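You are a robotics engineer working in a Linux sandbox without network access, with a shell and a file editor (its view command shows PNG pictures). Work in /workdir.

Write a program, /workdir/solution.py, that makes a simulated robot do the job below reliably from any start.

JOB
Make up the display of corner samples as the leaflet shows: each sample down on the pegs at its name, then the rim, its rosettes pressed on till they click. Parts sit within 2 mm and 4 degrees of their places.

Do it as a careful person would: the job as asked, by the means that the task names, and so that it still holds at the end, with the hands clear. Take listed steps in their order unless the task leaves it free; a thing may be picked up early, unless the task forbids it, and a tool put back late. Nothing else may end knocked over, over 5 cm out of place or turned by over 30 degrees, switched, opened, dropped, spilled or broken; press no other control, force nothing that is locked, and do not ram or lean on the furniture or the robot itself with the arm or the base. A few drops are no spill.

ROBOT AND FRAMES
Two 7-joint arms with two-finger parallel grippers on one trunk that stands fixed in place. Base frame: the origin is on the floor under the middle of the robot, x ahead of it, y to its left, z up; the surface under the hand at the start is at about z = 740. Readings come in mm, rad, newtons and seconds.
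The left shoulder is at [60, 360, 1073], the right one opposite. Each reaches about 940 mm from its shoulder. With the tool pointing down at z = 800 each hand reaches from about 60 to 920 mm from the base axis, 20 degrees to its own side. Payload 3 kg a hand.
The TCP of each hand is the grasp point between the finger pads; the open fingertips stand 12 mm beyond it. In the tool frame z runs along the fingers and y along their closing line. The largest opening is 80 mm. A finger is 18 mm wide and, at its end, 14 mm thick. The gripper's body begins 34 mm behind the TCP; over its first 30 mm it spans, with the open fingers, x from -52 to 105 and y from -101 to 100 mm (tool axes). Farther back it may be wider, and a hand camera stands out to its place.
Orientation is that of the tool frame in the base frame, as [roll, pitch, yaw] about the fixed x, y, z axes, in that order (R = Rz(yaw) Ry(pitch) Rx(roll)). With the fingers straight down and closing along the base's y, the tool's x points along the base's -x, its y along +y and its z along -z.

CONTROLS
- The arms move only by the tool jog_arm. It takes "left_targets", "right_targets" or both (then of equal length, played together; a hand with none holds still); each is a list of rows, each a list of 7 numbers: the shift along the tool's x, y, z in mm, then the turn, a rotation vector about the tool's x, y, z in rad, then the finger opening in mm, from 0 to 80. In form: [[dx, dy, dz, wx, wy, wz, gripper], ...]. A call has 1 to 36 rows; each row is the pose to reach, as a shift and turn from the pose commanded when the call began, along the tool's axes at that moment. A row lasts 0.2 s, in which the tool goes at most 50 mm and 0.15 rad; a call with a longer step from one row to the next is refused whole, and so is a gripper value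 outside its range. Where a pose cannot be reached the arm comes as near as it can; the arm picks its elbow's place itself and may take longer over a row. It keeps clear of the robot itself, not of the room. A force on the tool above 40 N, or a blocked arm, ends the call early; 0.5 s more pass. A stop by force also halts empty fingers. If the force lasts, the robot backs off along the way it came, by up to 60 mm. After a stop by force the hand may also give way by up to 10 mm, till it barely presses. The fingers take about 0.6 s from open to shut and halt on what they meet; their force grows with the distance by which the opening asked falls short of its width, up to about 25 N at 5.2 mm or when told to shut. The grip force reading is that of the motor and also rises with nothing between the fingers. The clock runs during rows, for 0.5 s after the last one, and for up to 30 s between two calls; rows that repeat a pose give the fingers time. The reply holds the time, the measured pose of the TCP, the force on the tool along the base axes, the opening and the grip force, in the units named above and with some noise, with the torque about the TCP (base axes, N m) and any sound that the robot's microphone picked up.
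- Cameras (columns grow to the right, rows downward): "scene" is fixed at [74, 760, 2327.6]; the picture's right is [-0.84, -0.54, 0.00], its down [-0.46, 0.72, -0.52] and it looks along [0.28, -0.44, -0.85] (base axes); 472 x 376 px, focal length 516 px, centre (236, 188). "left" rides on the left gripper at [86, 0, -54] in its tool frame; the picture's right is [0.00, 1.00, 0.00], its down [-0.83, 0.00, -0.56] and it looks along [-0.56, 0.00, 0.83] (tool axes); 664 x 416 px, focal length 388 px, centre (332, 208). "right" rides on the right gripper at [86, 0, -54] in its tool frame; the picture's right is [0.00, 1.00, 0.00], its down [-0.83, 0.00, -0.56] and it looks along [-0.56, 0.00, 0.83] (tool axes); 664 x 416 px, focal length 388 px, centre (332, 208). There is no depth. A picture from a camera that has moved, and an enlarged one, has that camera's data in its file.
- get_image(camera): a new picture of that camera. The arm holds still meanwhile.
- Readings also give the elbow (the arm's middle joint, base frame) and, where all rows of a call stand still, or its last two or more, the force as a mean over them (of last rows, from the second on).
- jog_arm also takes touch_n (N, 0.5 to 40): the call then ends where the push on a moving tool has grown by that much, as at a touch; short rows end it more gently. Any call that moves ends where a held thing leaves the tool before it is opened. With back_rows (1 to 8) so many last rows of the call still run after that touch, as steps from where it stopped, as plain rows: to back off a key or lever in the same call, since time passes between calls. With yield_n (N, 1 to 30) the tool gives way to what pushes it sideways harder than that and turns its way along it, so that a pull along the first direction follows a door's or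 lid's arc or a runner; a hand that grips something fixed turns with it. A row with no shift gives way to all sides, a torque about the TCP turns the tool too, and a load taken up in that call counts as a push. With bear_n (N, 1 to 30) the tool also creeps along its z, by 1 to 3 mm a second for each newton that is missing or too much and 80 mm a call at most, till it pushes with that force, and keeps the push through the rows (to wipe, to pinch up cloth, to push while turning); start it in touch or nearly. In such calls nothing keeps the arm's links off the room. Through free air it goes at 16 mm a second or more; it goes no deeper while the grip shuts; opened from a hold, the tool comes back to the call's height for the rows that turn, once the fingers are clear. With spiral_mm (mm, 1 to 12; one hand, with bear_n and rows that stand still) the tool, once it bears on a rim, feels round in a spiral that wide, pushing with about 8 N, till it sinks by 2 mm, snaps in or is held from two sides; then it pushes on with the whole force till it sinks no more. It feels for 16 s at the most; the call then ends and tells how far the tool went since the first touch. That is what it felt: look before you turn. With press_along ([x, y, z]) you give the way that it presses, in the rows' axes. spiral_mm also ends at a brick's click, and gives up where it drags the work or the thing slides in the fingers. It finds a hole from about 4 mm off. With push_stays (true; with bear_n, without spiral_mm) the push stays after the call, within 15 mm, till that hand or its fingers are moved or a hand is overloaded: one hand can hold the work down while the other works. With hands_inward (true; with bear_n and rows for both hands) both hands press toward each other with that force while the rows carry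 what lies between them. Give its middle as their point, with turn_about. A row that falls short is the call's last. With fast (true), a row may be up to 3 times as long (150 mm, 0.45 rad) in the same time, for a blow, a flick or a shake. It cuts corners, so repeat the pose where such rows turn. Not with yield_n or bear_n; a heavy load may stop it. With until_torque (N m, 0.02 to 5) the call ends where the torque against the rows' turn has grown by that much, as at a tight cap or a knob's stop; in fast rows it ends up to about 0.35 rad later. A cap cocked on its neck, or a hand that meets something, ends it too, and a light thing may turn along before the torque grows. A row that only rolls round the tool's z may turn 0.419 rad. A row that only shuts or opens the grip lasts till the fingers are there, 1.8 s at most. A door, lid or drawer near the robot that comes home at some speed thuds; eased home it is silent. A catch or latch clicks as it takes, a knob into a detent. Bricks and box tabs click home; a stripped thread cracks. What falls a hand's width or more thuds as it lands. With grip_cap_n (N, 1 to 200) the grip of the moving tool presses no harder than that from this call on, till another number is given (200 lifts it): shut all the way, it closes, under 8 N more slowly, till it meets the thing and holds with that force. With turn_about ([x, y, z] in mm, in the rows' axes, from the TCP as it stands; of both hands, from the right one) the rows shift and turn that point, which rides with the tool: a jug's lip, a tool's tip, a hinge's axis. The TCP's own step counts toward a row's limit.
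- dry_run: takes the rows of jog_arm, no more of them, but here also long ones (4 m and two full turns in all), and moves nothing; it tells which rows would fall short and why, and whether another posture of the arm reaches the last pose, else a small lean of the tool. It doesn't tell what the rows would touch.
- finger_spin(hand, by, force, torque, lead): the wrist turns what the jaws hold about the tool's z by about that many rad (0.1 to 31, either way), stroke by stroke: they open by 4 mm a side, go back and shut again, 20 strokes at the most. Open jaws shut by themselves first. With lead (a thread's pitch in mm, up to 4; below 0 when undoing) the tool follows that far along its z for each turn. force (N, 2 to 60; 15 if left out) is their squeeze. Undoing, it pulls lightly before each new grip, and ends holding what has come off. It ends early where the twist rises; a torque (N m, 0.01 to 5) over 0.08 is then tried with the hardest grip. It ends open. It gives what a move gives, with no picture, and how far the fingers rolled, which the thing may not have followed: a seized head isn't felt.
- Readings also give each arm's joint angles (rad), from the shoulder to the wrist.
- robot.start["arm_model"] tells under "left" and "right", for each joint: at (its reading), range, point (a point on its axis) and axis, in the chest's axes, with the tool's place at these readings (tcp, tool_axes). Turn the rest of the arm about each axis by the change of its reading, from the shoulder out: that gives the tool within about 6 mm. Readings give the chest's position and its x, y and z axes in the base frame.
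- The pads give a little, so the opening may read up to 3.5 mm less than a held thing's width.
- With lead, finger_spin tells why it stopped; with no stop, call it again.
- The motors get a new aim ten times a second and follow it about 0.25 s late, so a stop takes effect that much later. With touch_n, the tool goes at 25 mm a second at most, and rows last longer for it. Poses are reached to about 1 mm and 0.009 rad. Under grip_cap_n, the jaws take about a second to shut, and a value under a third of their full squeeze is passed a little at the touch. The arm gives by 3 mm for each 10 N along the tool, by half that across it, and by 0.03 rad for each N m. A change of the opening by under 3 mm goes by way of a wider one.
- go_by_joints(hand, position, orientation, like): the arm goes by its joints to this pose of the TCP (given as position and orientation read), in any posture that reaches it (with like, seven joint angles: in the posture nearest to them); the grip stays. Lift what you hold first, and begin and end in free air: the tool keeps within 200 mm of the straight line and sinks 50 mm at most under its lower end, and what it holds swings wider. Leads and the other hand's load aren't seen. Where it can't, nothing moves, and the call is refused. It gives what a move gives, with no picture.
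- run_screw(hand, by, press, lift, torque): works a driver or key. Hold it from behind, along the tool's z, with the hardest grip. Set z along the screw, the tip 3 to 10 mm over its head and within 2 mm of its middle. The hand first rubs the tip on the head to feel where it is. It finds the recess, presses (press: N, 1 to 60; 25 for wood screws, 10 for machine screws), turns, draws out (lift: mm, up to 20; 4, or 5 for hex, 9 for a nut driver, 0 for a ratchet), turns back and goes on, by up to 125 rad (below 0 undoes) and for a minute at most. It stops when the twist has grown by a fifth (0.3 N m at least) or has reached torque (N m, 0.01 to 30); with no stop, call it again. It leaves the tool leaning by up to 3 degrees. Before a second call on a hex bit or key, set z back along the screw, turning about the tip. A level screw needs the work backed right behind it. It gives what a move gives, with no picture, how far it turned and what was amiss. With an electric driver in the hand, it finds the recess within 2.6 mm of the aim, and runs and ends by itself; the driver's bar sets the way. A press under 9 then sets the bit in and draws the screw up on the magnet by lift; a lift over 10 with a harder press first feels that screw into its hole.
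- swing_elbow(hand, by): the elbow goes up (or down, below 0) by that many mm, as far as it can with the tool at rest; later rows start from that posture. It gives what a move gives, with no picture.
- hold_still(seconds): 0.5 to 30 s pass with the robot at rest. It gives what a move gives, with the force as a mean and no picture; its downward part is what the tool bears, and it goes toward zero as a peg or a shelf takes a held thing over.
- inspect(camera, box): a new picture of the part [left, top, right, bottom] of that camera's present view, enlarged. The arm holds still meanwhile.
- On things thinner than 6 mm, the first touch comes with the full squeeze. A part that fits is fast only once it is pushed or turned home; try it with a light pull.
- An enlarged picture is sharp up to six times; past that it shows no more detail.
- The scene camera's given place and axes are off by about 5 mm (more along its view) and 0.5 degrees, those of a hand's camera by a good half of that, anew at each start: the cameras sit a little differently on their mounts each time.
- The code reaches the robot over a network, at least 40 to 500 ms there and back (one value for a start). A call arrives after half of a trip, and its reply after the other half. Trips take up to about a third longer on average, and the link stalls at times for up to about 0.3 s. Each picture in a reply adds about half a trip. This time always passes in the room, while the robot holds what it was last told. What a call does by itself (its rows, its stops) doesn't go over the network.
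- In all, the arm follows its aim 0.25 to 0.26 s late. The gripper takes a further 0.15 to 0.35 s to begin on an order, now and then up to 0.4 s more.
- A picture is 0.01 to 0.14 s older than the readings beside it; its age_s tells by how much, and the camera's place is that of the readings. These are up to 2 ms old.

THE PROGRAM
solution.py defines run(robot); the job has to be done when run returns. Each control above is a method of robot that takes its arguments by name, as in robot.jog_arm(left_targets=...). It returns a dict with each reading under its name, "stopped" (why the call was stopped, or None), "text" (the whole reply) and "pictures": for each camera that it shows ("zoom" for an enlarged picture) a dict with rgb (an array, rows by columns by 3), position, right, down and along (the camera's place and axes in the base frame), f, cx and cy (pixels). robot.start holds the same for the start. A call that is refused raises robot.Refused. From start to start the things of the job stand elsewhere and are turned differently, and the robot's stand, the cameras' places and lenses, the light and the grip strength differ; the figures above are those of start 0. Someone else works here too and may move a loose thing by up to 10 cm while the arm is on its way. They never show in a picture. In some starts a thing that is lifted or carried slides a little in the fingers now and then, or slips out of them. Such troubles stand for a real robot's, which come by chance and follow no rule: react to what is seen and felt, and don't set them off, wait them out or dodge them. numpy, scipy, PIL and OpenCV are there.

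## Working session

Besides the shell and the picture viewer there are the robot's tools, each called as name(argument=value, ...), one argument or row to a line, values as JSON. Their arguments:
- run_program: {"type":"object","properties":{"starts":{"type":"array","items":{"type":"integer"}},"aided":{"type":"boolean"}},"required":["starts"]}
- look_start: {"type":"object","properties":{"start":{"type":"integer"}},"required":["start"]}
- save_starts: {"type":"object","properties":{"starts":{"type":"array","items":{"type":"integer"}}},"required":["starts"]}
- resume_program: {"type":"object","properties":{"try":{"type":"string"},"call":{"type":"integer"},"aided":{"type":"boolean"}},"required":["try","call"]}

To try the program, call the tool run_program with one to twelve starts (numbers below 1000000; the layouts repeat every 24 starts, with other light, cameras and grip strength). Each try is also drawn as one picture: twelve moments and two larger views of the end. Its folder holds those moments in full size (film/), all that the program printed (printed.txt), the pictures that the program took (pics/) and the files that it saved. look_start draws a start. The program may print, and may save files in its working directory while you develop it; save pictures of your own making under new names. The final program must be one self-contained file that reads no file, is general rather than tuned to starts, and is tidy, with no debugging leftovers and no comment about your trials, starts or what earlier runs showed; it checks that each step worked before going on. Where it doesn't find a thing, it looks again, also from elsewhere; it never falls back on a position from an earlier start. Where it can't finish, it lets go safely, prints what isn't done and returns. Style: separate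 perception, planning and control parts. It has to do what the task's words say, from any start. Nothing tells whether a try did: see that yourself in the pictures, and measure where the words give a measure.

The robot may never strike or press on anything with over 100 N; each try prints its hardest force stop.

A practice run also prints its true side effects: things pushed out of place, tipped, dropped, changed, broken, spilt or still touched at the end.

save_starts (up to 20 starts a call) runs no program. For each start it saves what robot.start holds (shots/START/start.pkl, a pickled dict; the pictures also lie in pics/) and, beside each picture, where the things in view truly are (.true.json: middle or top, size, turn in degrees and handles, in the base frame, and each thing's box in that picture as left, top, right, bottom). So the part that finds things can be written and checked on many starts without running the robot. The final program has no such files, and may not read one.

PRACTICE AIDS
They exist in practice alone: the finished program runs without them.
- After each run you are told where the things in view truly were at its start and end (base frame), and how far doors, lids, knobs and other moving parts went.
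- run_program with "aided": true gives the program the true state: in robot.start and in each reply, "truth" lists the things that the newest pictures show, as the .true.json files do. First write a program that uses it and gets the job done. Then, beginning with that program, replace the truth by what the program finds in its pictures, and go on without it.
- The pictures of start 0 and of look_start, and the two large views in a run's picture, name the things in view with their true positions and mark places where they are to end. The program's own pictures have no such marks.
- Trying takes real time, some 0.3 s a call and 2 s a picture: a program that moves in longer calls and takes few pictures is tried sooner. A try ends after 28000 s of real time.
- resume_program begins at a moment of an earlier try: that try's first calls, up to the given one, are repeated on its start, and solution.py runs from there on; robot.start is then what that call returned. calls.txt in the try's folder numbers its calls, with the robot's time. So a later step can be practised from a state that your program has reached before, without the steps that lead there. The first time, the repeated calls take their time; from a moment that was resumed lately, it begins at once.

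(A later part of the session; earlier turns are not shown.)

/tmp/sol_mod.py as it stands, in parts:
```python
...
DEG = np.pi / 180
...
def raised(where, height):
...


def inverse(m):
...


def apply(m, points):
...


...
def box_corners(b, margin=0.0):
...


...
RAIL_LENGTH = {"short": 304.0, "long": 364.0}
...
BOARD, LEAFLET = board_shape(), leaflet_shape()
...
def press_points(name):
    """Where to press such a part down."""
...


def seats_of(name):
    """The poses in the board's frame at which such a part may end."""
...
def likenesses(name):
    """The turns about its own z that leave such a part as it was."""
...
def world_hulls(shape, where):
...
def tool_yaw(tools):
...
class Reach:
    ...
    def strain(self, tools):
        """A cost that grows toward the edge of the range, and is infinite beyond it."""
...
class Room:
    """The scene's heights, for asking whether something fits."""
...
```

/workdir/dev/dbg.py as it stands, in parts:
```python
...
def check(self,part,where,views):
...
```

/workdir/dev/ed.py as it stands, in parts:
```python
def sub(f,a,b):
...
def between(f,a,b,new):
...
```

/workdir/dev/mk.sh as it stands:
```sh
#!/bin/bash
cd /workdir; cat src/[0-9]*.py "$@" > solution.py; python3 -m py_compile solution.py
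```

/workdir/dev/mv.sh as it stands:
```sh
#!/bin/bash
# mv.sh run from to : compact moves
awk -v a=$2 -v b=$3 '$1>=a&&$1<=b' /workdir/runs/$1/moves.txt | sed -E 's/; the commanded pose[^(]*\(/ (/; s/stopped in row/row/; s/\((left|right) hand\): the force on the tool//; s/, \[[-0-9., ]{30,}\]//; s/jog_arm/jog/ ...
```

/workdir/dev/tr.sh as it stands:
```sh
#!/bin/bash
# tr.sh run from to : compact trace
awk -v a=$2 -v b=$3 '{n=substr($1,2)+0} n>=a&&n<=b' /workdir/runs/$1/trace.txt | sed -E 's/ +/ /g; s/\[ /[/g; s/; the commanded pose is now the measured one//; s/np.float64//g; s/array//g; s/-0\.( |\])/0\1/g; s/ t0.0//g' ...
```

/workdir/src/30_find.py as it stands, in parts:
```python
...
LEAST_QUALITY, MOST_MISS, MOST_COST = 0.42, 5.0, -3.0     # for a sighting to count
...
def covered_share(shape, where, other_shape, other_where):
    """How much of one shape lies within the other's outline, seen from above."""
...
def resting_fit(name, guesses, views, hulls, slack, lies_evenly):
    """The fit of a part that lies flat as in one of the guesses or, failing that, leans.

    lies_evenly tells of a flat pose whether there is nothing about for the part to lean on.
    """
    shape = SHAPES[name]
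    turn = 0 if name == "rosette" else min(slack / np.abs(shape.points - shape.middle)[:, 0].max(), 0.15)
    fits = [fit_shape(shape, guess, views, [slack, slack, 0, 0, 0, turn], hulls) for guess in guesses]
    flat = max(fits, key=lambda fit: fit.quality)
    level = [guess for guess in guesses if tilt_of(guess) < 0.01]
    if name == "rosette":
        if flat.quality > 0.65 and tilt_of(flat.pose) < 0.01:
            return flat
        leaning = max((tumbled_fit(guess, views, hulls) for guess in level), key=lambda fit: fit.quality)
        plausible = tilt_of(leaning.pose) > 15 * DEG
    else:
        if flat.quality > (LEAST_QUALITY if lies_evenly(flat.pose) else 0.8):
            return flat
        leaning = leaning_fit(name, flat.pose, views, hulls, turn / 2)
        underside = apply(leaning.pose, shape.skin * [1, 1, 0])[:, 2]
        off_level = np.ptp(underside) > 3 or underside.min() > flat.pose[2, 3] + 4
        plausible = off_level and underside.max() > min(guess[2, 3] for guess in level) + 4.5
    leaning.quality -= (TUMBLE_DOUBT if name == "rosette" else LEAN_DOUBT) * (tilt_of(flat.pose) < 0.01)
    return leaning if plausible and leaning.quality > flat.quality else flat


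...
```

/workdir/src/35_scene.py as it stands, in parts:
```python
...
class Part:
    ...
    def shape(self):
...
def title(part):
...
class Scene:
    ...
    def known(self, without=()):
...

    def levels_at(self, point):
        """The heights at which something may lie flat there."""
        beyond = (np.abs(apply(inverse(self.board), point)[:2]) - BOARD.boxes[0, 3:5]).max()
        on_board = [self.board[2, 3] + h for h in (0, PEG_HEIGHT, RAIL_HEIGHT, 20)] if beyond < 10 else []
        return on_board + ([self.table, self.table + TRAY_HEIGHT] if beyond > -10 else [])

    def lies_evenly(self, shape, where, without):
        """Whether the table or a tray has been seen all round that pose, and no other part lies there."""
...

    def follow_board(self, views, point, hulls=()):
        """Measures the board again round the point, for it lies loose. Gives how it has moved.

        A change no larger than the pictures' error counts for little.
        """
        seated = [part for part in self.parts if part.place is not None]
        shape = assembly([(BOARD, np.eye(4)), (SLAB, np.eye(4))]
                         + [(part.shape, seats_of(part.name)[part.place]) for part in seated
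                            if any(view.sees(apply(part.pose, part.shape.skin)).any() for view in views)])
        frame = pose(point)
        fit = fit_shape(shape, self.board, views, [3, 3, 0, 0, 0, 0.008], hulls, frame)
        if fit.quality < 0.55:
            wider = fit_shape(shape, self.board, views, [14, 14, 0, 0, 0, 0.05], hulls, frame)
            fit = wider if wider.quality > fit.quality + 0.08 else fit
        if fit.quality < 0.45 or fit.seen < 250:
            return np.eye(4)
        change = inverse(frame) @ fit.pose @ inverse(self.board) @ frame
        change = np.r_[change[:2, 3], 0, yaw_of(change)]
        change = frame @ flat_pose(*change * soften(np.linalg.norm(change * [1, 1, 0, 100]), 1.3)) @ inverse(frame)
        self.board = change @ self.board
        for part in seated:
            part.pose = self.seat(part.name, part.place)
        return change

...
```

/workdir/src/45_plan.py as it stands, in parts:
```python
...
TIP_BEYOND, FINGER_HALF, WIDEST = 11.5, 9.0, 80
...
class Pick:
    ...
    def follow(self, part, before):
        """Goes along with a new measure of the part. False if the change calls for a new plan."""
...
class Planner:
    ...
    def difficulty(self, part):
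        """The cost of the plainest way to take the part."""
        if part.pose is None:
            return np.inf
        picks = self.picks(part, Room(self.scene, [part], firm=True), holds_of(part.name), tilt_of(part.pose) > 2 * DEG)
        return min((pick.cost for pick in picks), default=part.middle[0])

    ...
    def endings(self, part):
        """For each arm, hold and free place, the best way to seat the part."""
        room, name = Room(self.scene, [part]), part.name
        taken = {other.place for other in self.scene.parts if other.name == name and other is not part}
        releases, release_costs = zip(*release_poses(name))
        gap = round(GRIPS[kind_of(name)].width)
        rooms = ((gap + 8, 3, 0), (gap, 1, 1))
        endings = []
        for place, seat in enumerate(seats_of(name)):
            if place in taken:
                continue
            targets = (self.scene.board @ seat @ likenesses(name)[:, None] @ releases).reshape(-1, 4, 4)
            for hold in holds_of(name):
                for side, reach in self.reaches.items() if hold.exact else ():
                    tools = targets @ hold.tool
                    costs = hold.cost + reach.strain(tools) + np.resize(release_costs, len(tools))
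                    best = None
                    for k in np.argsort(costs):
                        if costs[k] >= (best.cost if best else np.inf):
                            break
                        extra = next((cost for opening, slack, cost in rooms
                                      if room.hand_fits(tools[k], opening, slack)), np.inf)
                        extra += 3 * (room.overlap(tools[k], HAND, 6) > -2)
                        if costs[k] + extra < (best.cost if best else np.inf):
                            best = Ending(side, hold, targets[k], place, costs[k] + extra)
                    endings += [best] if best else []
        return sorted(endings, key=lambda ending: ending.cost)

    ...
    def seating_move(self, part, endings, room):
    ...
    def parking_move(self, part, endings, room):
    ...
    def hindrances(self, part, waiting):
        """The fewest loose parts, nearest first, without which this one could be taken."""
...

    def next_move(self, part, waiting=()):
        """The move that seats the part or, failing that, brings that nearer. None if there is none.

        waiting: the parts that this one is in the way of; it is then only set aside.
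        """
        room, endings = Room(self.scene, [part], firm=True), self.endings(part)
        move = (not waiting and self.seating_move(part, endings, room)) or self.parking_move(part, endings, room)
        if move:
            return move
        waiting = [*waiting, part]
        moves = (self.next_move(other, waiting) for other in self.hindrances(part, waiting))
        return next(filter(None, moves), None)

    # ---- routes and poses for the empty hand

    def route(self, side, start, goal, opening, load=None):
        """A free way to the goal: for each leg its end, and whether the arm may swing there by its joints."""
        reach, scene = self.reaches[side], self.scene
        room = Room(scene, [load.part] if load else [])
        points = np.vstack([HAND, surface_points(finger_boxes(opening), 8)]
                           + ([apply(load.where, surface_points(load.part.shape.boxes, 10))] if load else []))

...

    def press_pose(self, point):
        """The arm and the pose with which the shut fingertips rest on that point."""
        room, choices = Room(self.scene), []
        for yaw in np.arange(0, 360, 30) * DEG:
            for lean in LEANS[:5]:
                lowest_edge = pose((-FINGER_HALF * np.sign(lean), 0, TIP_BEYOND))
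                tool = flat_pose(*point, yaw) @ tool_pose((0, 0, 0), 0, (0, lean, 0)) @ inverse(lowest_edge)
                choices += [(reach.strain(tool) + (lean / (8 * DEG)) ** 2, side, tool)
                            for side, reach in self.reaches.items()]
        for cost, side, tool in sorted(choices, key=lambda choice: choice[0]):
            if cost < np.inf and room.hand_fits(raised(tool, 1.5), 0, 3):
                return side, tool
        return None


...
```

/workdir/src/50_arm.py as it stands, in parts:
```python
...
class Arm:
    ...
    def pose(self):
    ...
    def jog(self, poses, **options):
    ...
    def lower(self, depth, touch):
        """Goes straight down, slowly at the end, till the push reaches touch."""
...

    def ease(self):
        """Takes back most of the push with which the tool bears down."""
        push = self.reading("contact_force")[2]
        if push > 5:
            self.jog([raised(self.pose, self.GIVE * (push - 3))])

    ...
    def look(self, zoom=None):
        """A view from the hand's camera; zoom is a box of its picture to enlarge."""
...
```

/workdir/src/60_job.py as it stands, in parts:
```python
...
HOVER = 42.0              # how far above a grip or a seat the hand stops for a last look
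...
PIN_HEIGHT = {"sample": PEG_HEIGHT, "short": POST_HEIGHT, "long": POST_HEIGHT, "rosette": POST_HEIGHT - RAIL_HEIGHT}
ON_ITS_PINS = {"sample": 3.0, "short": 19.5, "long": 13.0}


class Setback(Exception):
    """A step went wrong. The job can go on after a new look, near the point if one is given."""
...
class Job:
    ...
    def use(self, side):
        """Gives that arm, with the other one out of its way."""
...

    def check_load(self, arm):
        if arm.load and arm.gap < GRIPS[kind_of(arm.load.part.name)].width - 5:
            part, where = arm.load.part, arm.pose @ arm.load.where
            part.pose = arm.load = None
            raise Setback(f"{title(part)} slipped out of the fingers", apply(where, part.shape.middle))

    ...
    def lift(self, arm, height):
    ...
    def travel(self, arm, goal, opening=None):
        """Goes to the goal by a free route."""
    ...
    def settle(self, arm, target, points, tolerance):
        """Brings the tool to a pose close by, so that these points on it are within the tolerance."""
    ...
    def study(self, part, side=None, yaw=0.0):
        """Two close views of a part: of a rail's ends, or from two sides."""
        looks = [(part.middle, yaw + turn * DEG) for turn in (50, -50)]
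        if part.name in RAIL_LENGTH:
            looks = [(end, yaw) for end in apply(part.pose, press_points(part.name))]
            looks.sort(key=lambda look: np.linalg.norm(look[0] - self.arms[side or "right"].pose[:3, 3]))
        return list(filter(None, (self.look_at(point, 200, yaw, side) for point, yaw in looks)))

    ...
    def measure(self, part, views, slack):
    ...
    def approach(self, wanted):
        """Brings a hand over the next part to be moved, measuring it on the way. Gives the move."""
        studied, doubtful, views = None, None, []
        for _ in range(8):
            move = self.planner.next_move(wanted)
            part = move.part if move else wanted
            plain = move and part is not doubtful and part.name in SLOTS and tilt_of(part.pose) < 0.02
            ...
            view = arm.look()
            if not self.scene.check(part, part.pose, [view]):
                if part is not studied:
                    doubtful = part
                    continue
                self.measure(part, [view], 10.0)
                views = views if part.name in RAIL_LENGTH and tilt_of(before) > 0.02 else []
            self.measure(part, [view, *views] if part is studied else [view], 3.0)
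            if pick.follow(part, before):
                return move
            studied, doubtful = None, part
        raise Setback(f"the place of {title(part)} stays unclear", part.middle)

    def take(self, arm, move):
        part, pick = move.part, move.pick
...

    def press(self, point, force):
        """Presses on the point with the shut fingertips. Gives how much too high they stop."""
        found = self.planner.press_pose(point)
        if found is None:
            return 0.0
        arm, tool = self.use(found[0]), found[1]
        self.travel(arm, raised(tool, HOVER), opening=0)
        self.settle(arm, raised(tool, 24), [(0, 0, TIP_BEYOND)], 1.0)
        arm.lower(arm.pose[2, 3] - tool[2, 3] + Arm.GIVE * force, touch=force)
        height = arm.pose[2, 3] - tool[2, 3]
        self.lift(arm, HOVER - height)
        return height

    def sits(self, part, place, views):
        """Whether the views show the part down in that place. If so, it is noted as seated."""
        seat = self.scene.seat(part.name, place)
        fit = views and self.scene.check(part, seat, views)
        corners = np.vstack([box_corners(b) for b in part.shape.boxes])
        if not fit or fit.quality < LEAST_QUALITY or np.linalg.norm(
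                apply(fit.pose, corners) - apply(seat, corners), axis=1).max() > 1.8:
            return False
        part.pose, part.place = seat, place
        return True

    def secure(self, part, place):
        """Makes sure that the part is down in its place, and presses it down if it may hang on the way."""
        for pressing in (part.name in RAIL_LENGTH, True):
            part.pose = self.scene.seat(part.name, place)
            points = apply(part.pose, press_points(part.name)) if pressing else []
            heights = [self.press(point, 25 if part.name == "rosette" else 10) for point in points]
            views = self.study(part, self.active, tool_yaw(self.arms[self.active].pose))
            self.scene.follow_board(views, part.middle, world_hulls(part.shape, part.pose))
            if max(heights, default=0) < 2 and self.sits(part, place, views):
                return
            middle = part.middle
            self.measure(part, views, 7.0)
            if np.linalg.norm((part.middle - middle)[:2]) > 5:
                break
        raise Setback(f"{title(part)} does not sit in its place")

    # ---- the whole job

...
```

```bash
cd /workdir/dev; cat > /tmp/e.py <<'EOF'
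from ed import *
sub('50_arm.py','''    def ease(self):''','''    def feel_in(self, force):
        """Bears down and rubs in a spiral, till what is under the tool sinks."""
        self.jog([self.pose] * 4, bear_n=force, spiral_mm=4, press_along=(-self.pose[2, :3]).tolist())

    def ease(self):''')
between('60_job.py','    def press(self, point, force):','    # ---- the whole job','''    def press(self, point, force):
        """Presses the point down with the shut fingertips, rubbing where it hangs. Gives how high it stays."""
        found = self.planner.press_pose(point, self.active)
        if found is None:
            return np.nan
        arm, tool = self.use(found[0]), found[1]
        self.travel(arm, raised(tool, HOVER), opening=0)
        self.settle(arm, raised(tool, 24), [(0, 0, TIP_BEYOND)], 1.0)
        arm.lower(arm.pose[2, 3] - tool[2, 3] + Arm.GIVE * force, touch=force)
        for _ in range(2):
            if arm.pose[2, 3] - tool[2, 3] > HANGING:
                arm.feel_in(force + 2)
        height = arm.pose[2, 3] - tool[2, 3]
        self.lift(arm, HOVER - height)
        return height

    def sits(self, part, place, views, tolerance=1.8):
        """Whether the views show the part down in that place. If so, it is noted as seated."""
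        seat = self.scene.seat(part.name, place)
        fit = views and self.scene.check(part, seat, views)
        corners = np.vstack([box_corners(b) for b in part.shape.boxes])
        if not fit or fit.quality < LEAST_QUALITY or np.linalg.norm(
                apply(fit.pose, corners) - apply(seat, corners), axis=1).max() > tolerance:
            return False
        part.pose, part.place = seat, place
        return True

    def secure(self, part, place):
        """Makes sure that the part is down in its place, and presses it down if it may hang on the way.

        A part that is felt to be down, and is seen near its place, can only be on its pins.
        """
        for pressing in (part.name in RAIL_LENGTH, True, True):
            part.pose = self.scene.seat(part.name, place)
            points = sorted(apply(part.pose, press_points(part.name)), key=self.way_to) if pressing else []
            heights = np.array([self.press(point, 25 if part.name == "rosette" else 10) for point in points])
            views = self.study(part, self.active, tool_yaw(self.arms[self.active].pose))
            self.scene.follow_board(views, part.middle, world_hulls(part.shape, part.pose))
            felt_down = pressing and all(heights < HANGING)
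            if not any(heights > HANGING) and self.sits(part, place, views, 4.0 if felt_down else 1.8):
                return
            middle = part.middle
            self.measure(part, views, 7.0)
            if np.linalg.norm((part.middle - middle)[:2]) > 6:
                break
        raise Setback(f"{title(part)} does not sit in its place")

''')
sub('60_job.py','''"long": 13.0}
''','''"long": 13.0}
HANGING = 3.5             # a part caught on a pin or a lap stands higher than this
''')
sub('60_job.py','''            looks.sort(key=lambda look: np.linalg.norm(look[0] - self.arms[side or "right"].pose[:3, 3]))
''','''            looks.sort(key=lambda look: self.way_to(look[0]))
''')
sub('60_job.py','''    def check_load(self, arm):''','''    def way_to(self, point):
        return np.linalg.norm(point - self.arms[self.active or "right"].pose[:3, 3])

    def check_load(self, arm):''')
between('60_job.py','            if not self.scene.check(part, part.pose, [view]):','        raise Setback(f"the place of','''            if not self.scene.check(part, part.pose, [view]):
                if part is not studied:
                    doubtful = part
                    continue
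                self.measure(part, [view], 10.0)
                if not self.scene.check(part, part.pose, views):
                    views = []
            views = [view, *views] if part is studied else [view]
            self.measure(part, views, 3.0)
            if pick.follow(part, before):
                return move
            studied, doubtful = part if views[1:] else None, part
''')
sub('45_plan.py','''    def press_pose(self, point):
        """The arm and the pose with which the shut fingertips rest on that point."""''','''    def press_pose(self, point, handy):
        """The arm, the handy one if it can, and the pose with which the shut fingertips rest on that point."""''')
sub('45_plan.py','''(reach.strain(tool) + (lean / (8 * DEG)) ** 2, side, tool)''','''(reach.strain(tool) + (lean / (8 * DEG)) ** 2 + (side != handy), side, tool)''')
sub('45_plan.py','''        """The cost of the plainest way to take the part."""
        if part.pose is None:
            return np.inf
''','''        """The cost of the plainest way to take the part. One that lies on the board comes first."""
        if part.pose is None:
            return np.inf
        if self.scene.beyond_board(part.middle) < 0:
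            return -1.0
''')
sub('35_scene.py','''    def levels_at(self, point):
        """The heights at which something may lie flat there."""
        beyond = (np.abs(apply(inverse(self.board), point)[:2]) - BOARD.boxes[0, 3:5]).max()
''','''    def beyond_board(self, point):
        return (np.abs(apply(inverse(self.board), point)[:2]) - BOARD.boxes[0, 3:5]).max()

    def levels_at(self, point):
        """The heights at which something may lie flat there."""
        beyond = self.beyond_board(point)
''')
sub('35_scene.py','''    def follow_board(self''','''    def free_places(self, name):
        return sorted(set(range(len(seats_of(name)))) - {part.place for part in self.parts if part.name == name})

    def follow_board(self''')
sub('45_plan.py','''        taken = {other.place for other in self.scene.parts if other.name == name and other is not part}
''','')
sub('45_plan.py','''        for place, seat in enumerate(seats_of(name)):
            if place in taken:
                continue
            targets = (self.scene.board @ seat @ likenesses(name)[:, None] @ releases).reshape(-1, 4, 4)
''','''        for place in self.scene.free_places(name):
            targets = (self.scene.seat(name, place) @ likenesses(name)[:, None] @ releases).reshape(-1, 4, 4)
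''')
between('45_plan.py','    def next_move(self','    # ---- routes','''    def squatters(self, part):
        """The other loose parts that lie on a free place of this one."""
        seats = [self.scene.seat(part.name, place) for place in self.scene.free_places(part.name)]
        return [other for other in self.scene.known([part]) if other.place is None and any(
            covered_share(other.shape, other.pose, part.shape, seat)
            or covered_share(part.shape, seat, other.shape, other.pose) for seat in seats)]

    def next_move(self, part, waiting=()):
        """The move that seats the part or, failing that, brings that nearer. None if there is none.

        waiting: the parts that this one is in the way of; it is then only set aside.
        """
        squatters = [] if waiting else self.squatters(part)
        if not squatters:
            room, endings = Room(self.scene, [part], firm=True), self.endings(part)
            move = (not waiting and self.seating_move(part, endings, room)) or self.parking_move(part, endings, room)
            if move:
                return move
        waiting = [*waiting, part]
        moves = (self.next_move(other, waiting) for other in squatters or self.hindrances(part, waiting))
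        return next(filter(None, moves), None)

''')
sub('30_find.py','''    flat = max(fits, key=lambda fit: fit.quality)
''','''    flat = max(fits, key=lambda fit: fit.quality + 0.08 * lies_evenly(fit.pose))
''')
EOF
PYTHONPATH=. python3 /tmp/e.py; cd ..; dev/mk.sh dev/dbg.py; sed -i "s/^wrap(Job,'press',.*/&\nwrap(Arm,'feel_in',lambda s,r,b,f:tr('  feel_in',(s.pose-b)[:3,3],s.link.readings['stopped'][30:90] if s.link.readings['stopped'] else None),lambda s,f:s.pose)/" dev/dbg.py; cd dev; python3 restore.py 026_start9 466; cd ..; dev/tr.sh 026_start11 560 566; cat > dev/x13.py <<'EOF'
_sv=Job.survey
def survey(self):
    _sv(self)
    part=min((p for p in self.scene.parts if p.name=='long'),key=lambda p:-p.middle[1])
    self.secure(part,1)
Job.survey=survey
EOF
dev/mk.sh dev/dbg.py /tmp/rest.py dev/x13.py
```

```text
states at [56, 84, 138, 160, 180, 211, 226, 242, 259, 275, 290, 306, 323, 346, 355, 386, 438, 496, 549, 612, 662, 705, 756, 805, 860, 907, 964] using 438
[563] sits rosette True (('[-0.1 -0.6 0. ] r[0. 0. 0]', 0.78), 0.78, [109])
```

resume_program(
  try="026_start9",
  call=466,
)

```text
start 9: the program ran to its end; ended at 1339 s after 191 calls; force stops 0; side effects: none; picture: runs/029_start9/film.png
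truly, at the start (base frame, mm): gold corner sample middle [567.0, 226.0, 761.0], turned 133.0 degrees; black corner sample middle [679.0, -346.0, 760.0], turned 135.0 degrees; red corner sample middle [704.0, 222.0, 761.0], turned 133.0 degrees; white corner sample middle [770.0, -346.0, 761.0], turned 135.0 degrees; green corner sample middle [542.0, -346.0, 760.0], turned 135.0 degrees; brown corner sample middle [658.0, 223.0, 761.0], turned 133.0 degrees; blue corner sample middle [633.0, -346.0, 761.0], turned 135.0 degrees; silver corner sample middle [522.0, 228.0, 761.0], turned 133.0 degrees; orange corner sample middle [588.0, -346.0, 760.0], turned 135.0 degrees; purple corner sample middle [749.0, 220.0, 761.0], turned 133.0 degrees; beige corner sample middle [724.0, -346.0, 760.0], turned 135.0 degrees; pink corner sample middle [613.0, 225.0, 761.0], turned 133.0 degrees; short rim rail middle [662.0, 318.0, 758.0], turned -2.0 degrees; long rim rail middle [680.0, -441.0, 758.0], turned 0.0 degrees; short rim rail middle [664.0, 366.0, 758.0], turned -2.0 degrees; long rim rail middle [669.0, -567.0, 747.0], turned -6.0 degrees
truly, at the end (base frame, mm): gold corner sample middle [720.0, 23.0, 764.0], turned -135.0 degrees; black corner sample middle [720.0, -22.0, 763.0], turned -135.0 degrees; red corner sample middle [720.0, -68.0, 764.0], turned -135.0 degrees; white corner sample middle [719.0, -113.0, 764.0], turned -135.0 degrees; green corner sample middle [719.0, -159.0, 763.0], turned -135.0 degrees; brown corner sample middle [719.0, -204.0, 764.0], turned -135.0 degrees; blue corner sample middle [589.0, 23.0, 764.0], turned -135.0 degrees; silver corner sample middle [589.0, -23.0, 764.0], turned -135.0 degrees; orange corner sample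 middle [589.0, -68.0, 763.0], turned -135.0 degrees; purple corner sample middle [589.0, -113.0, 764.0], turned -135.0 degrees; beige corner sample middle [588.0, -159.0, 763.0], turned -135.0 degrees; pink corner sample middle [588.0, -204.0, 764.0], turned -135.0 degrees; short rim rail middle [655.0, 105.0, 761.0], turned 180.0 degrees; long rim rail middle [513.0, -66.0, 761.0], turned 90.0 degrees; short rim rail middle [654.0, -237.0, 761.0], turned 180.0 degrees; long rim rail middle [795.0, -66.0, 761.0], turned 90.0 degrees
The display is made up.
```

```bash
cd /workdir; dev/tr.sh 029_start9 0 999 150 | grep -v "board"
```

```text
[472] !! 950.5 stopped in row 4 (right hand): it sank and bears again, or is held from two sides {'the right tool went since the first touch': [-0.8, 
[472] feel_in [-0.9 -2.1 -6.7] it sank and bears again, or is held from two sides; the com
[473] press [513.7 74.4 767.6] 1.1
[477] press [513.6 -205.6 767.6] 1.1
[481] sits long True (('[-0.5 -0.1 0. ] r[0. 0 0.1]', 0.7), 0.7, [0, 1])
[481] REVIEW
[490] sits gold True (('[0.1 0. 0. ] r[0 0 0.3]', 0.7), 0.7, [4, 3, 5, 2])
[490] sits black True (('[0.4 0.5 0. ] r[0 0 0.1]', 0.72), 0.72, [4, 3, 5, 2])
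[490] sits red True (('[0 0.1 0. ] r[0 0. 0.2]', 0.71), 0.71, [3, 4, 2])
[490] sits white True (('[0.1 0.7 0. ] r[0. 0. -0.3]', 0.58), 0.58, [3, 4, 5, 2])
[490] sits green True (('[0.1 -0.3 0. ] r[0 0 0.2]', 0.68), 0.68, [3, 4, 5])
[490] sits walnut True (('[0 0.6 0. ] r[0 0 -0.1]', 0.7), 0.7, [3, 4, 5])
[490] sits blue True (('[0. -0.2 0 ] r[0 0 0]', 0.74), 0.74, [5, 4, 2])
[490] sits silver True (('[0 -0.2 0 ] r[0 0. -0.2]', 0.57), 0.57, [5, 2, 4, 3])
[490] sits orange True (('[0 0.4 0. ] r[0 0 -0.6]', 0.62), 0.62, [5, 2, 4, 3])
[490] sits plum True (('[0.1 0.1 0 ] r[0 0 0.2]', 0.76), 0.76, [2, 5, 4, 3])
[490] sits pine True (('[-0.1 -0.2 0. ] r[0 0 0.3]', 0.59), 0.59, [2, 5, 3])
[490] sits pink True (('[-0.6 0.4 0 ] r[0. 0 -0.2]', 0.67), 0.67, [2, 3, 5])
[490] sits short True (('[-0.1 -0.2 0. ] r[0. 0 0.1]', 0.85), 0.85, [4, 5])
[490] sits short True (('[-0.5 0.5 0. ] r[0 0 0.1]', 0.8), 0.8, [3, 2])
[490] sits long True (('[-0.1 -0.2 0 ] r[0 0. -0.1]', 0.74), 0.74, [5, 2])
[496] refit long True [0.2 0.1 0 ] r[0. 0 0] q0.81 pics [6, 7]
[499] refit long True [0.1 -0.1 0. ] r[0 0 0.] q0.81 pics [8, 6, 7]
[499] MOVE long right [668.7 -566.5 739.1] y174.4 spot [-115.9 0. ] lean 0 open 38 off [0 0.] c2.7 spare100 -> 0 [797.1 -65.8 761.7] y90.0 t8.0 t 1007
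[504] took gap 21.3 twist 16 q7 9 elbow [239. -456. 1331.]
[508] inhand True d [0. 0.1 -1.5] r [-0.0, 2.3, -0.1] [0.89, 0.41] pic 9
[514] lowered 8.2 F [0.1 -2.9 -0.1] xy [0.7 -0.5] al (5, 1.05)
[521] press [795.6 -205.7 767.6] 1.2
[527] press [795.8 74.3 767.6] 1.2
[531] sits long True (('[-0.5 0.8 0. ] r[0 0. -0.1]', 0.74), 0.74, [10, 11])
[535] refit rosette True [-0.2 0.8 0. ] r[0 0. 0.] q0.80 pics [12, 13]
[538] refit rosette True [0 -0.1 0. ] r[0 0. 0.] q0.79 pics [14, 12, 13]
[538] MOVE rosette left [810.6 265.5 750.1] y0.0 spot [0. 0.] lean 10 open 37 off [0. 0.] c0.4 spare66 -> 0 [795.7 105.3 767.6] y179.9 t 1096.6
[542] took gap 20.0 twist 171 q7 171 elbow [357. 321. 1206.]
[545] inhand True d [-0.1 0 0. ] r [-0.0, -0.0, -0.0] [0.89, 0.91] pic 16
[547] !! 1112.9 None {'heard': 'snap'}
[547] lowered -0.6 F [-0.3 0.5 -1.9] xy [-0.1 -0.2] al (1, 0.37)
[548] snap True [0. 0. -0.6] F [-6.9 4.5 9.7]
[552] sits rosette True (('[0 0 0] r[0. 0. 0]', 0.82), 0.82, [17])
[558] refit rosette True [0.4 -0.3 0 ] r[0 0 0] q0.72 pics [18, 19]
[562] refit rosette True [0. 0.3 0. ] r[0 0 0] q0.69 pics [20, 18, 19]
[562] MOVE rosette right [860.1 -304.5 750.1] y-0.0 spot [0. 0.] lean 20 open 37 off [0. 0.] c1.8 spare44 -> 1 [795.2 -236.7 767.6] y-0.1 t 1144.9
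[566] took gap 20.2 twist 53 q7 50 elbow [372. -351. 1168.]
[571] inhand True d [0.8 0.2 0. ] r [0.0, -0.0, 0.0] [0.85, 0.85] pic 22
[574] !! 1167.3 stopped in row 6 (right hand): the force on the tool changed by as much as was asked; the commanded pose now lies on the row's line, a
[574] lowered -0.4 F [0.6 -1.1 -1.6] xy [0.5 -0.1] al (2, 0.48)
[575] snap True [0. 0. -0.5] F [-5.4 -1.7 9.1]
[579] sits rosette True (('[-0.6 -0.2 0 ] r[0. 0 0.]', 0.87), 0.87, [23])
[584] refit rosette True [0.3 0.4 0. ] r[0 0. 0] q0.73 pics [24, 25]
[589] refit rosette True [0. -0.2 0. ] r[0. 0 0] q0.72 pics [26, 24, 25]
[589] MOVE rosette left [854.2 180.1 739.1] y-0.0 spot [0. 0.] lean 20 open 37 off [0. 0.] c2.2 spare34 -> 2 [513.8 105.8 767.6] y-170.1 t 1196.4
[593] took gap 20.2 twist 41 q7 39 elbow [370. 301. 1159.]
[596] inhand True d [0.8 -0.1 0. ] r [0.0, -0.0, 0.0] [0.84, 0.86] pic 28
[599] !! 1215.6 stopped in row 6 (left hand): the force on the tool changed by as much as was asked; the commanded pose now lies on the row's line, as
[599] lowered -0.6 F [-0.5 1.5 -0.5] xy [-1.2 0 ] al (2, 0.61)
[600] snap True [0.1 0. -0.7] F [-5.7 3.1 15.5]
[604] sits rosette True (('[-0.7 0.2 0 ] r[0 0. 0]', 0.84), 0.84, [29])
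[609] refit rosette True [-0.6 -0.3 1.9] r[0.8 7.4 11.5] q0.65 pics [30, 31]
[612] refit rosette True [-0.1 0. 0. ] r[0 0. 0.] q0.69 pics [32, 30, 31]
[612] MOVE rosette right [871.7 -391.4 745.5] y8.3 t41.8 spot [0. 0.] lean 9 open 38 off [0.6 0 ] c15.1 spare5 -> None [409. -245. 739.1] y45.0 t 1245
[617] took gap 19.5 twist 177 q7 175 elbow [382. -379. 1102.]
[622] inhand True d [0.3 0.1 0. ] r [0.0, -0.0, 0.0] [0.88, 0.88] pic 34
[630] refit rosette True [-1.2 1. 0 ] r[0 0 0] q0.78 pics [35, 36]
[633] refit rosette True [-0.1 -0.1 0. ] r[0. 0. 0] q0.74 pics [37, 35, 36]
[633] MOVE rosette right [407.5 -244.3 739.1] y44.9 spot [0. 0.] lean 0 open 37 off [0. 0.] c0.0 spare48 -> 3 [513. -236.2 767.6] y-0.1 t 1288.6
[637] took gap 19.9 twist 156 q7 156 elbow [170. -320. 1377.]
[640] inhand True d [-0.1 0.1 0. ] r [0.0, -0.0, -0.0] [0.88, 0.85] pic 39
[642] !! 1307.5 stopped in row 6 (right hand): the force on the tool changed by as much as was asked; the commanded pose now lies on the row's line, a
[642] lowered -0.4 F [-1. 1.2 -1.8] xy [-0.3 0 ] al (1, 0.59)
[643] snap True [0. -0.1 -0.4] F [-5.8 2.2 14.6]
[647] sits rosette True (('[-0.6 -0.1 0 ] r[0 0 0.]', 0.83), 0.83, [40])
[647] REVIEW
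[656] sits gold True (('[-0.4 -0.2 0. ] r[0 0 0.2]', 0.68), 0.68, [43, 44, 42, 41])
[656] sits black True (('[-0.2 0.4 0. ] r[0. 0 0]', 0.68), 0.68, [43, 42, 44, 41])
[656] sits red True (('[-0.4 0.1 0. ] r[0. 0. 0.3]', 0.75), 0.75, [43, 42])
[656] sits white True (('[-0.3 0.5 0 ] r[0. 0. -0.1]', 0.6), 0.6, [42, 43, 44])
[656] sits green True (('[-0.8 -0.1 0. ] r[0 0 0.2]', 0.67), 0.67, [42, 43, 41, 44])
[656] sits walnut True (('[-0.5 0.3 0 ] r[0. 0 -0.2]', 0.78), 0.78, [42, 41, 43, 44])
[656] sits blue True (('[-0.5 -0.3 0. ] r[0 0. -0.1]', 0.76), 0.76, [44, 41, 43])
[656] sits silver True (('[-0.5 -0.3 0 ] r[0 0. -0.2]', 0.56), 0.56, [44, 41, 43, 42])
[656] sits orange True (('[-0.5 0.3 0. ] r[0 0. -0.6]', 0.63), 0.63, [44, 41, 42, 43])
[656] sits plum True (('[-0.4 0. 0 ] r[0 0 0]', 0.84), 0.84, [41, 44, 42, 43])
[656] sits pine True (('[-0.6 -0.2 0. ] r[0. 0 0.2]', 0.61), 0.61, [41, 44, 42, 43])
[656] sits pink True (('[-0.8 0.1 0 ] r[0. 0 -0.2]', 0.66), 0.66, [41, 42, 44])
[656] sits short True (('[0.1 -0.4 0. ] r[0. 0 0]', 0.86), 0.86, [43, 44])
[656] sits short True (('[-1.4 0.4 0 ] r[0 0 0.1]', 0.84), 0.84, [42, 41])
[656] sits long True (('[-0.3 0.2 0 ] r[0 0. -0.1]', 0.79), 0.79, [43, 42])
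[656] sits long True (('[-0.5 -0.7 0 ] r[0 0 0.]', 0.69), 0.69, [44, 41])
[656] sits rosette True (('[-0.2 -0.4 0 ] r[0. 0 0.]', 0.73), 0.73, [43])
[656] sits rosette True (('[-0.5 0.1 0 ] r[0 0 0]', 0.8), 0.8, [42])
[656] sits rosette True (('[-0.3 0.2 0. ] r[0. 0 0]', 0.72), 0.72, [44])
[656] sits rosette True (('[-0.8 -0.1 0 ] r[0 0 0.]', 0.58), 0.58, [41])
[656] RECOVER the end
[657] END real 361 in calls 334 cpu 28
```

View /workdir/runs/029_start9/film.png

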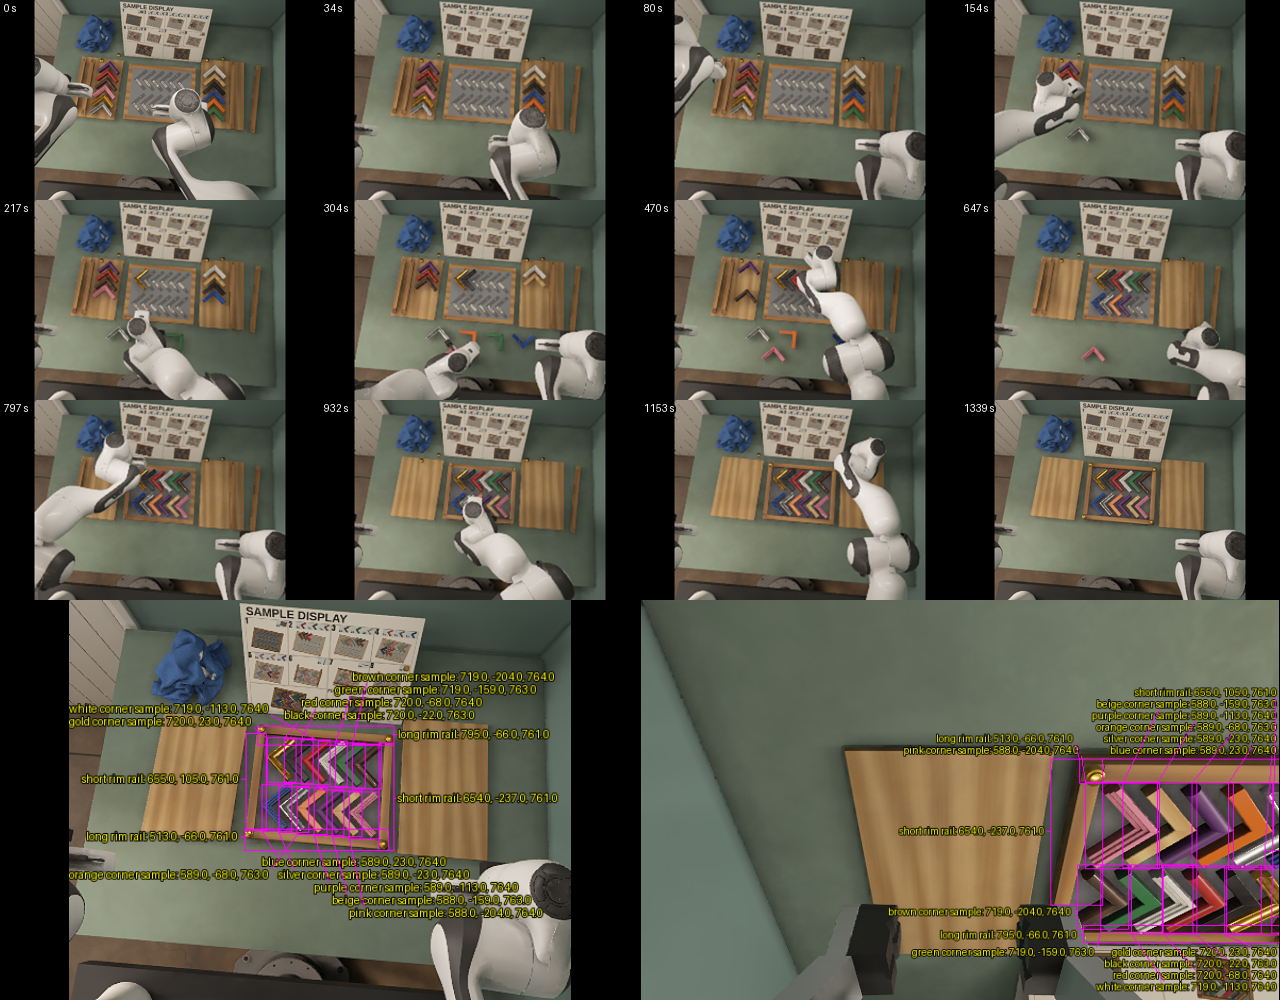

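```bash
cd /workdir/dev; python3 restore.py 026_start11 563; cd ..; dev/mk.sh dev/dbg.py /tmp/rest.py
```

```text
states at [56, 84, 141, 188, 216, 231, 245, 262, 276, 299, 314, 330, 345, 354, 387, 437, 474, 512, 535, 563, 598, 638, 678, 719, 759, 799, 840, 880, 920, 960] using 563
```

resume_program(
  try="026_start11",
  call=563,
)

```text
start 11: the program crashed; ended at 1558 s after 134 calls; force stops 0; side effects: sample rose1 is still touched; picture: runs/030_start11/film.png
truly, at the start (base frame, mm): gold corner sample middle [569.0, 214.0, 761.0], turned 132.0 degrees; black corner sample middle [679.0, -346.0, 760.0], turned 135.0 degrees; red corner sample middle [706.0, 207.0, 761.0], turned 132.0 degrees; white corner sample middle [770.0, -346.0, 761.0], turned 135.0 degrees; green corner sample middle [542.0, -346.0, 760.0], turned 135.0 degrees; brown corner sample middle [660.0, 210.0, 761.0], turned 132.0 degrees; blue corner sample middle [633.0, -346.0, 761.0], turned 135.0 degrees; silver corner sample middle [524.0, 217.0, 761.0], turned 132.0 degrees; orange corner sample middle [588.0, -346.0, 760.0], turned 135.0 degrees; purple corner sample middle [751.0, 205.0, 761.0], turned 132.0 degrees; beige corner sample middle [724.0, -346.0, 760.0], turned 135.0 degrees; pink corner sample middle [615.0, 212.0, 761.0], turned 132.0 degrees; short rim rail middle [666.0, 304.0, 758.0], turned -3.0 degrees; long rim rail middle [680.0, -441.0, 758.0], turned 0.0 degrees; short rim rail middle [669.0, 352.0, 758.0], turned -3.0 degrees; long rim rail middle [643.0, -565.0, 747.0], turned 164.0 degrees
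truly, at the end (base frame, mm): gold corner sample middle [720.0, 23.0, 764.0], turned -135.0 degrees; black corner sample middle [720.0, -23.0, 763.0], turned -135.0 degrees; red corner sample middle [720.0, -68.0, 764.0], turned -135.0 degrees; white corner sample middle [720.0, -114.0, 764.0], turned -135.0 degrees; green corner sample middle [720.0, -159.0, 763.0], turned -135.0 degrees; brown corner sample middle [720.0, -205.0, 764.0], turned -135.0 degrees; blue corner sample middle [589.0, 23.0, 764.0], turned -135.0 degrees; silver corner sample middle [589.0, -23.0, 764.0], turned -135.0 degrees; orange corner sample middle [590.0, -68.0, 763.0], turned -135.0 degrees; purple corner sample middle [589.0, -113.0, 764.0], turned -135.0 degrees; beige corner sample middle [590.0, -159.0, 763.0], turned -135.0 degrees; pink corner sample middle [589.0, -205.0, 764.0], turned -135.0 degrees; short rim rail middle [655.0, 105.0, 761.0], turned 180.0 degrees; long rim rail middle [514.0, -66.0, 761.0], turned 90.0 degrees; short rim rail middle [655.0, -237.0, 761.0], turned 180.0 degrees; long rim rail middle [796.0, -66.0, 761.0], turned -90.0 degrees
Setback: a rosette slipped out of the fingers.
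Setback: a rosette slipped out of the fingers.
Stopped: the rows must be a list of 1 to 36 entries.
Traceback (most recent call last):
  File "solution.py", line 2530, in run
    try: _run(robot)
         ~~~~^^^^^^^
  File "solution.py", line 2464, in run
    job.finish()
    ~~~~~~~~~~^^
  File "solution.py", line 2448, in finish
    self.recover(Setback("the end"))
    ~~~~~~~~~~~~^^^^^^^^^^^^^^^^^^^^
  File "solution.py", line 2497, in g
    r=f(self,*a,**k); after(self,r,b,*a,**k); return r
  File "solution.py", line 2374, in recover
    self.set_aside(arm, target)
    ~~~~~~~~~~~~~~^^^^^^^^^^^^^
  File "solution.py", line 2267, in set_aside
    arm.lower(arm.pose[2, 3] - tool[2, 3] + 1, touch=4)
    ~~~~~~~~~^^^^^^^^^^^^^^^^^^^^^^^^^^^^^^^^^^^^^^^^^^
  File "solution.py", line 1959, in lower
    return self.jog([raised(self.pose, -d) for d in depths], touch_n=touch)
           ~~~~~~~~^^^^^^^^^^^^^^^^^^^^^^^^^^^^^^^^^^^^^^^^^^^^^^^^^^^^^^^^
  File "solution.py", line 1930, in jog
    return self.link.call("jog_arm", **{f"{self.side}_targets": rows}, **options)
           ~~~~~~~~~~~~~~^^^^^^^^^^^^^^^^^^^^^^^^^^^^^^^^^^^^^^^^^^^^^^^^^^^^^^^^
  File "solution.py", line 2477, in call
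    try: r=_call(self,control,**k)
           ~~~~~^^^^^^^^^^^^^^^^^^
  File "solution.py", line 1893, in call
    reply = getattr(self.robot, control)(**arguments)
Refused: the rows must be a list of 1 to 36 entries
```

```bash
cd /workdir; dev/tr.sh 030_start11 560 999 170 | grep -vE "board|sits (gold|black|red|white|green|walnut|blue|silver|orange|plum|pine|pink|short|long)" | head -70; dev/mv.sh 030_start11 660 700
```

```text
[564] REVIEW
[573] sits rosette False (('[-0.2 0.3 0 ] r[0 0 0.1]', 0.77), 0.77, [3, 0])
[577] sits rosette True (('[-0.3 0 0 ] r[0. 0. 0]', 0.63), 0.63, [4, 5])
[577] sits rosette True (('[0.4 -0.4 0 ] r[0. 0. 0.]', 0.69), 0.69, [2])
[582] refit rosette True [0 -0.1 0. ] r[0 0 0] q0.79 pics [6, 7]
[586] refit rosette True [0. 0.1 0. ] r[0 0. 0] q0.78 pics [8, 6, 7]
[586] MOVE rosette right [928.2 -323.7 739.4] y0.0 spot [0. 0.] lean 42 open 37 off [0. 0] c11.1 spare5 -> None [439.3 -290.7 739.4] y0.0 t 1295.7
[590] RECOVER a rosette slipped out of the fingers
[597] find_missing (([927.7, -323.8, 804.5]),) ['rosette'] -> [('rosette', '[795.3 -237. 767.9] y-0.0'), ('rosette', '[928.1 -324. 739.4] y-0.0'), ('rosette', '[795.6 105
[601] refit rosette True [-0.1 -0.6 0 ] r[0. 0. 0.] q0.75 pics [11, 12]
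[605] refit rosette True [0 0.2 0 ] r[0 0. 0.] q0.74 pics [13, 11, 12]
[605] MOVE rosette right [928. -324.4 739.4] y-0.0 spot [0. 0.] lean 42 open 37 off [0. 0] c11.1 spare5 -> None [439.3 -290.7 739.4] y0.0 t 1349.1
[610] took gap 19.7 twist -98 q7 -104 elbow [386. -365. 1088.]
[615] inhand True d [-0.6 0.1 0 ] r [-0.0, 0.0, -0.0] [0.87, 0.86] pic 15
[623] refit rosette True [0.6 0. 0. ] r[0. 0 0.] q0.79 pics [16, 17]
[626] refit rosette True [0.1 0 0. ] r[0 0 0] q0.73 pics [18, 16, 17]
[626] MOVE rosette right [441. -290.7 739.4] y0.2 spot [0. 0.] lean 0 open 37 off [0. 0] c0.0 spare57 -> 3 [513.3 -236.7 767.9] y-0.0 t 1393.6
[630] took gap 19.6 twist -9 q7 -10 elbow [188. -342. 1374.]
[633] inhand True d [0.6 0 0. ] r [0.0, -0.0, -0.0] [0.85, 0.85] pic 20
[636] !! 1412.6 None {'heard': 'snap'}
[636] lowered -0.7 F [-1.7 -0.8 -2. ] xy [0.3 -0.2] al (2, 0.48)
[637] snap True [0. 0. -0.7] F [-7.8 -2.6 15.3]
[641] sits rosette True (('[0.1 -0.1 0. ] r[0 0 0]', 0.86), 0.86, [21])
[646] refit rosette True [0.3 0.1 0. ] r[0 0 0.] q0.76 pics [22, 23]
[651] refit rosette True [0 0.1 0. ] r[0 0. 0.] q0.76 pics [24, 22, 23]
[651] MOVE rosette left [915.6 173.9 739.4] y0.0 spot [3. 0.] lean 51 open 27 off [0. 0.] c20.8 spare5 -> None [439.6 24.3 739.4] y135.0 t 1452.7
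[656] took gap 19.6 twist -81 q7 -89 elbow [384. 309. 1085.]
[658] !! refused go_by_joints it found no way there; nothing moved {'hand': 'left', 'position': [438.02164563129196, 25.840594102495313, 939.3583115037951], 'orientation'
[659] !! 1470.7 stopped in row 7 (left hand): the held thing left the tool {'heard': 'thud'}
[659] RECOVER a rosette slipped out of the fingers
[664] find_missing (([867.7, 158.7, 928.3]),) ['rosette'] -> [('rosette', '[795.4 -237. 767.9] y-0.0'), ('rosette', '[513.4 -236.8 767.9] y-0.0'), ('rosette', '[795.6 105
[670] refit rosette True [-0.3 0.3 0. ] r[0 0 0] q0.71 pics [27, 28]
[675] refit rosette True [0.1 0 0. ] r[0 0. 0] q0.74 pics [29, 27, 28]
[675] MOVE rosette left [905. 170.8 739.4] y-0.0 spot [5.5 0. ] lean 51 open 27 off [0. 0] c23.4 spare4 -> None [439.6 24.3 739.4] y135.0 t 1517.6
[680] took gap 19.8 twist -79 q7 -84 elbow [385. 319. 1085.]
[682] !! refused go_by_joints it found no way there; nothing moved {'hand': 'left', 'position': [436.4028452879714, 27.459394284420608, 939.3583115037951], 'orientation':
[685] !! 1546.2 None {'left hand out of reach, approached as far as the arm can': 'row 6 (row 6: joint 2, 7 at its end (1 is at the shoulder); short by 5.0 mm and 0.07 ra
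[686] !! 1547.4 None {'left hand out of reach, approached as far as the arm can': 'row 1 (row 1: joint 2, 7 at its end (1 is at the shoulder); short by 11.0 mm and 0.07 r
[688] inhand True d [-0.3 -0.1 0. ] r [0.0, -0.0, 0.0] [0.86, 0.93] pic 31
[689] !! 1550.3 None {'left hand out of reach, approached as far as the arm can': 'row 1 (row 1: joint 2, 7 at its end (1 is at the shoulder); short by 9.0 mm and 0.052 r
[690] !! refused jog_arm the rows must be a list of 1 to 36 entries 
[690] RECOVER the end
[691] !! refused go_by_joints it found no way there; nothing moved {'hand': 'left', 'position': [436.07021858488434, 27.615138406845794, 869.3583115037951], 'orientation'
[692] !! 1553.2 None {'left hand out of reach, approached as far as the arm can': 'row 1 (row 1: joint 2, 7 at its end (1 is at the shoulder); short by 12.0 mm and 0.105 
[693] !! 1554.4 None {'left hand out of reach, approached as far as the arm can': 'row 1 (row 1: joint 2, 7 at its end (1 is at the shoulder); short by 10.0 mm and 0.07 r
[695] inhand True d [0. 0. 0.] r [0.0, 0.0, -0.0] [0.86, 0.92] pic 33
[696] !! 1557.2 None {'left hand out of reach, approached as far as the arm can': 'row 1 (row 1: joint 2, 7 at its end (1 is at the shoulder); short by 9.0 mm and 0.035 r
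[697] !! refused jog_arm the rows must be a list of 1 to 36 entries 
[697] END real 280 in calls 240 cpu 38
660 1472.7 jog ('left' [862.4 158.5 938.0] [0.6 -0.6 -0.5] 40.2) 
661 1475.8 gj ('left' [800.5 215.9 942.4] [0.0 0.1 1.0] 40.2) 
663 1479.2 gj ('left' [780.9 142.9 942.1] [-0.6 0.0 0.6] 40.2) 
665 1491.5 gj ('left' [872.6 176.2 854.9] [0.7 0.5 0.1] 40.2) 
667 1494.7 jog ('left' [872.8 176.0 869.5] [0.3 -1.3 -0.2] 40.2) 
668 1500.8 gj ('left' [852.2 161.0 869.4] [-0.5 -0.2 0.5] 40.2) 
669 1502.9 jog ('left' [851.0 160.7 846.3] [-0.7 -0.5 -0.5] 40.2) 
671 1509.2 jog ('left' [851.3 161.0 939.0] [0.1 -0.2 -0.2] 40.2) 
672 1512.0 gj ('left' [902.3 175.8 939.2] [1.4 -0.9 -0.5] 40.2) 
673 1515.8 jog ('left' [902.7 175.4 798.8] [0.2 0.3 0.7] 40.2) 
674 1517.6 jog ('left' [902.8 175.1 799.3] [-0.3 0.1 -0.1] 27.1) 
676 1520.6 jog ('left' [901.2 176.2 779.5] [-0.6 -0.4 0.1] 27.1) 
677 1522.1 jog ('left' [902.3 175.1 780.3] [-0.4 0.1 0.5] 27.1) 
678 1524.7 jog ('left' [902.7 174.4 756.9] [0.1 -0.5 -0.1] 27.1) 
679 1526.6 jog ('left' [902.9 174.8 756.3] [-0.1 0.4 -0.3] 19.8) 
680 1529.4 jog ('left' [902.8 174.8 813.9] [0.2 0.2 0.0] 19.8) 
681 1533.2 jog ('left' [903.5 174.2 938.9] [-0.5 0.0 -0.1] 19.8) 
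683 1538.8 jog ('left' [721.8 118.8 940.2] [-0.7 0.6 0.5] 19.8) 
684 1544.0 jog ('left' [541.2 61.4 938.9] [-0.5 0.5 0.0] 19.8) 
685 1546.2 jog ('left' [486.5 43.1 939.6] [0.0 -0.3 -0.1] 19.8) 
686 1547.4 jog ('left' [485.9 41.7 937.8] [-0.4 -0.7 0.0] 19.8) 
689 1550.3 jog ('left' [484.1 40.7 935.2] [-0.3 0.5 0.6] 19.8) 
692 1553.2 jog ('left' [481.9 39.4 934.3] [0.5 0.7 -0.1] 19.8) 
693 1554.4 jog ('left' [480.6 37.4 932.4] [0.4 0.0 -0.2] 19.8) 
696 1557.2 jog ('left' [479.5 36.3 931.1] [0.6 0.4 0.1] 19.8) 
```

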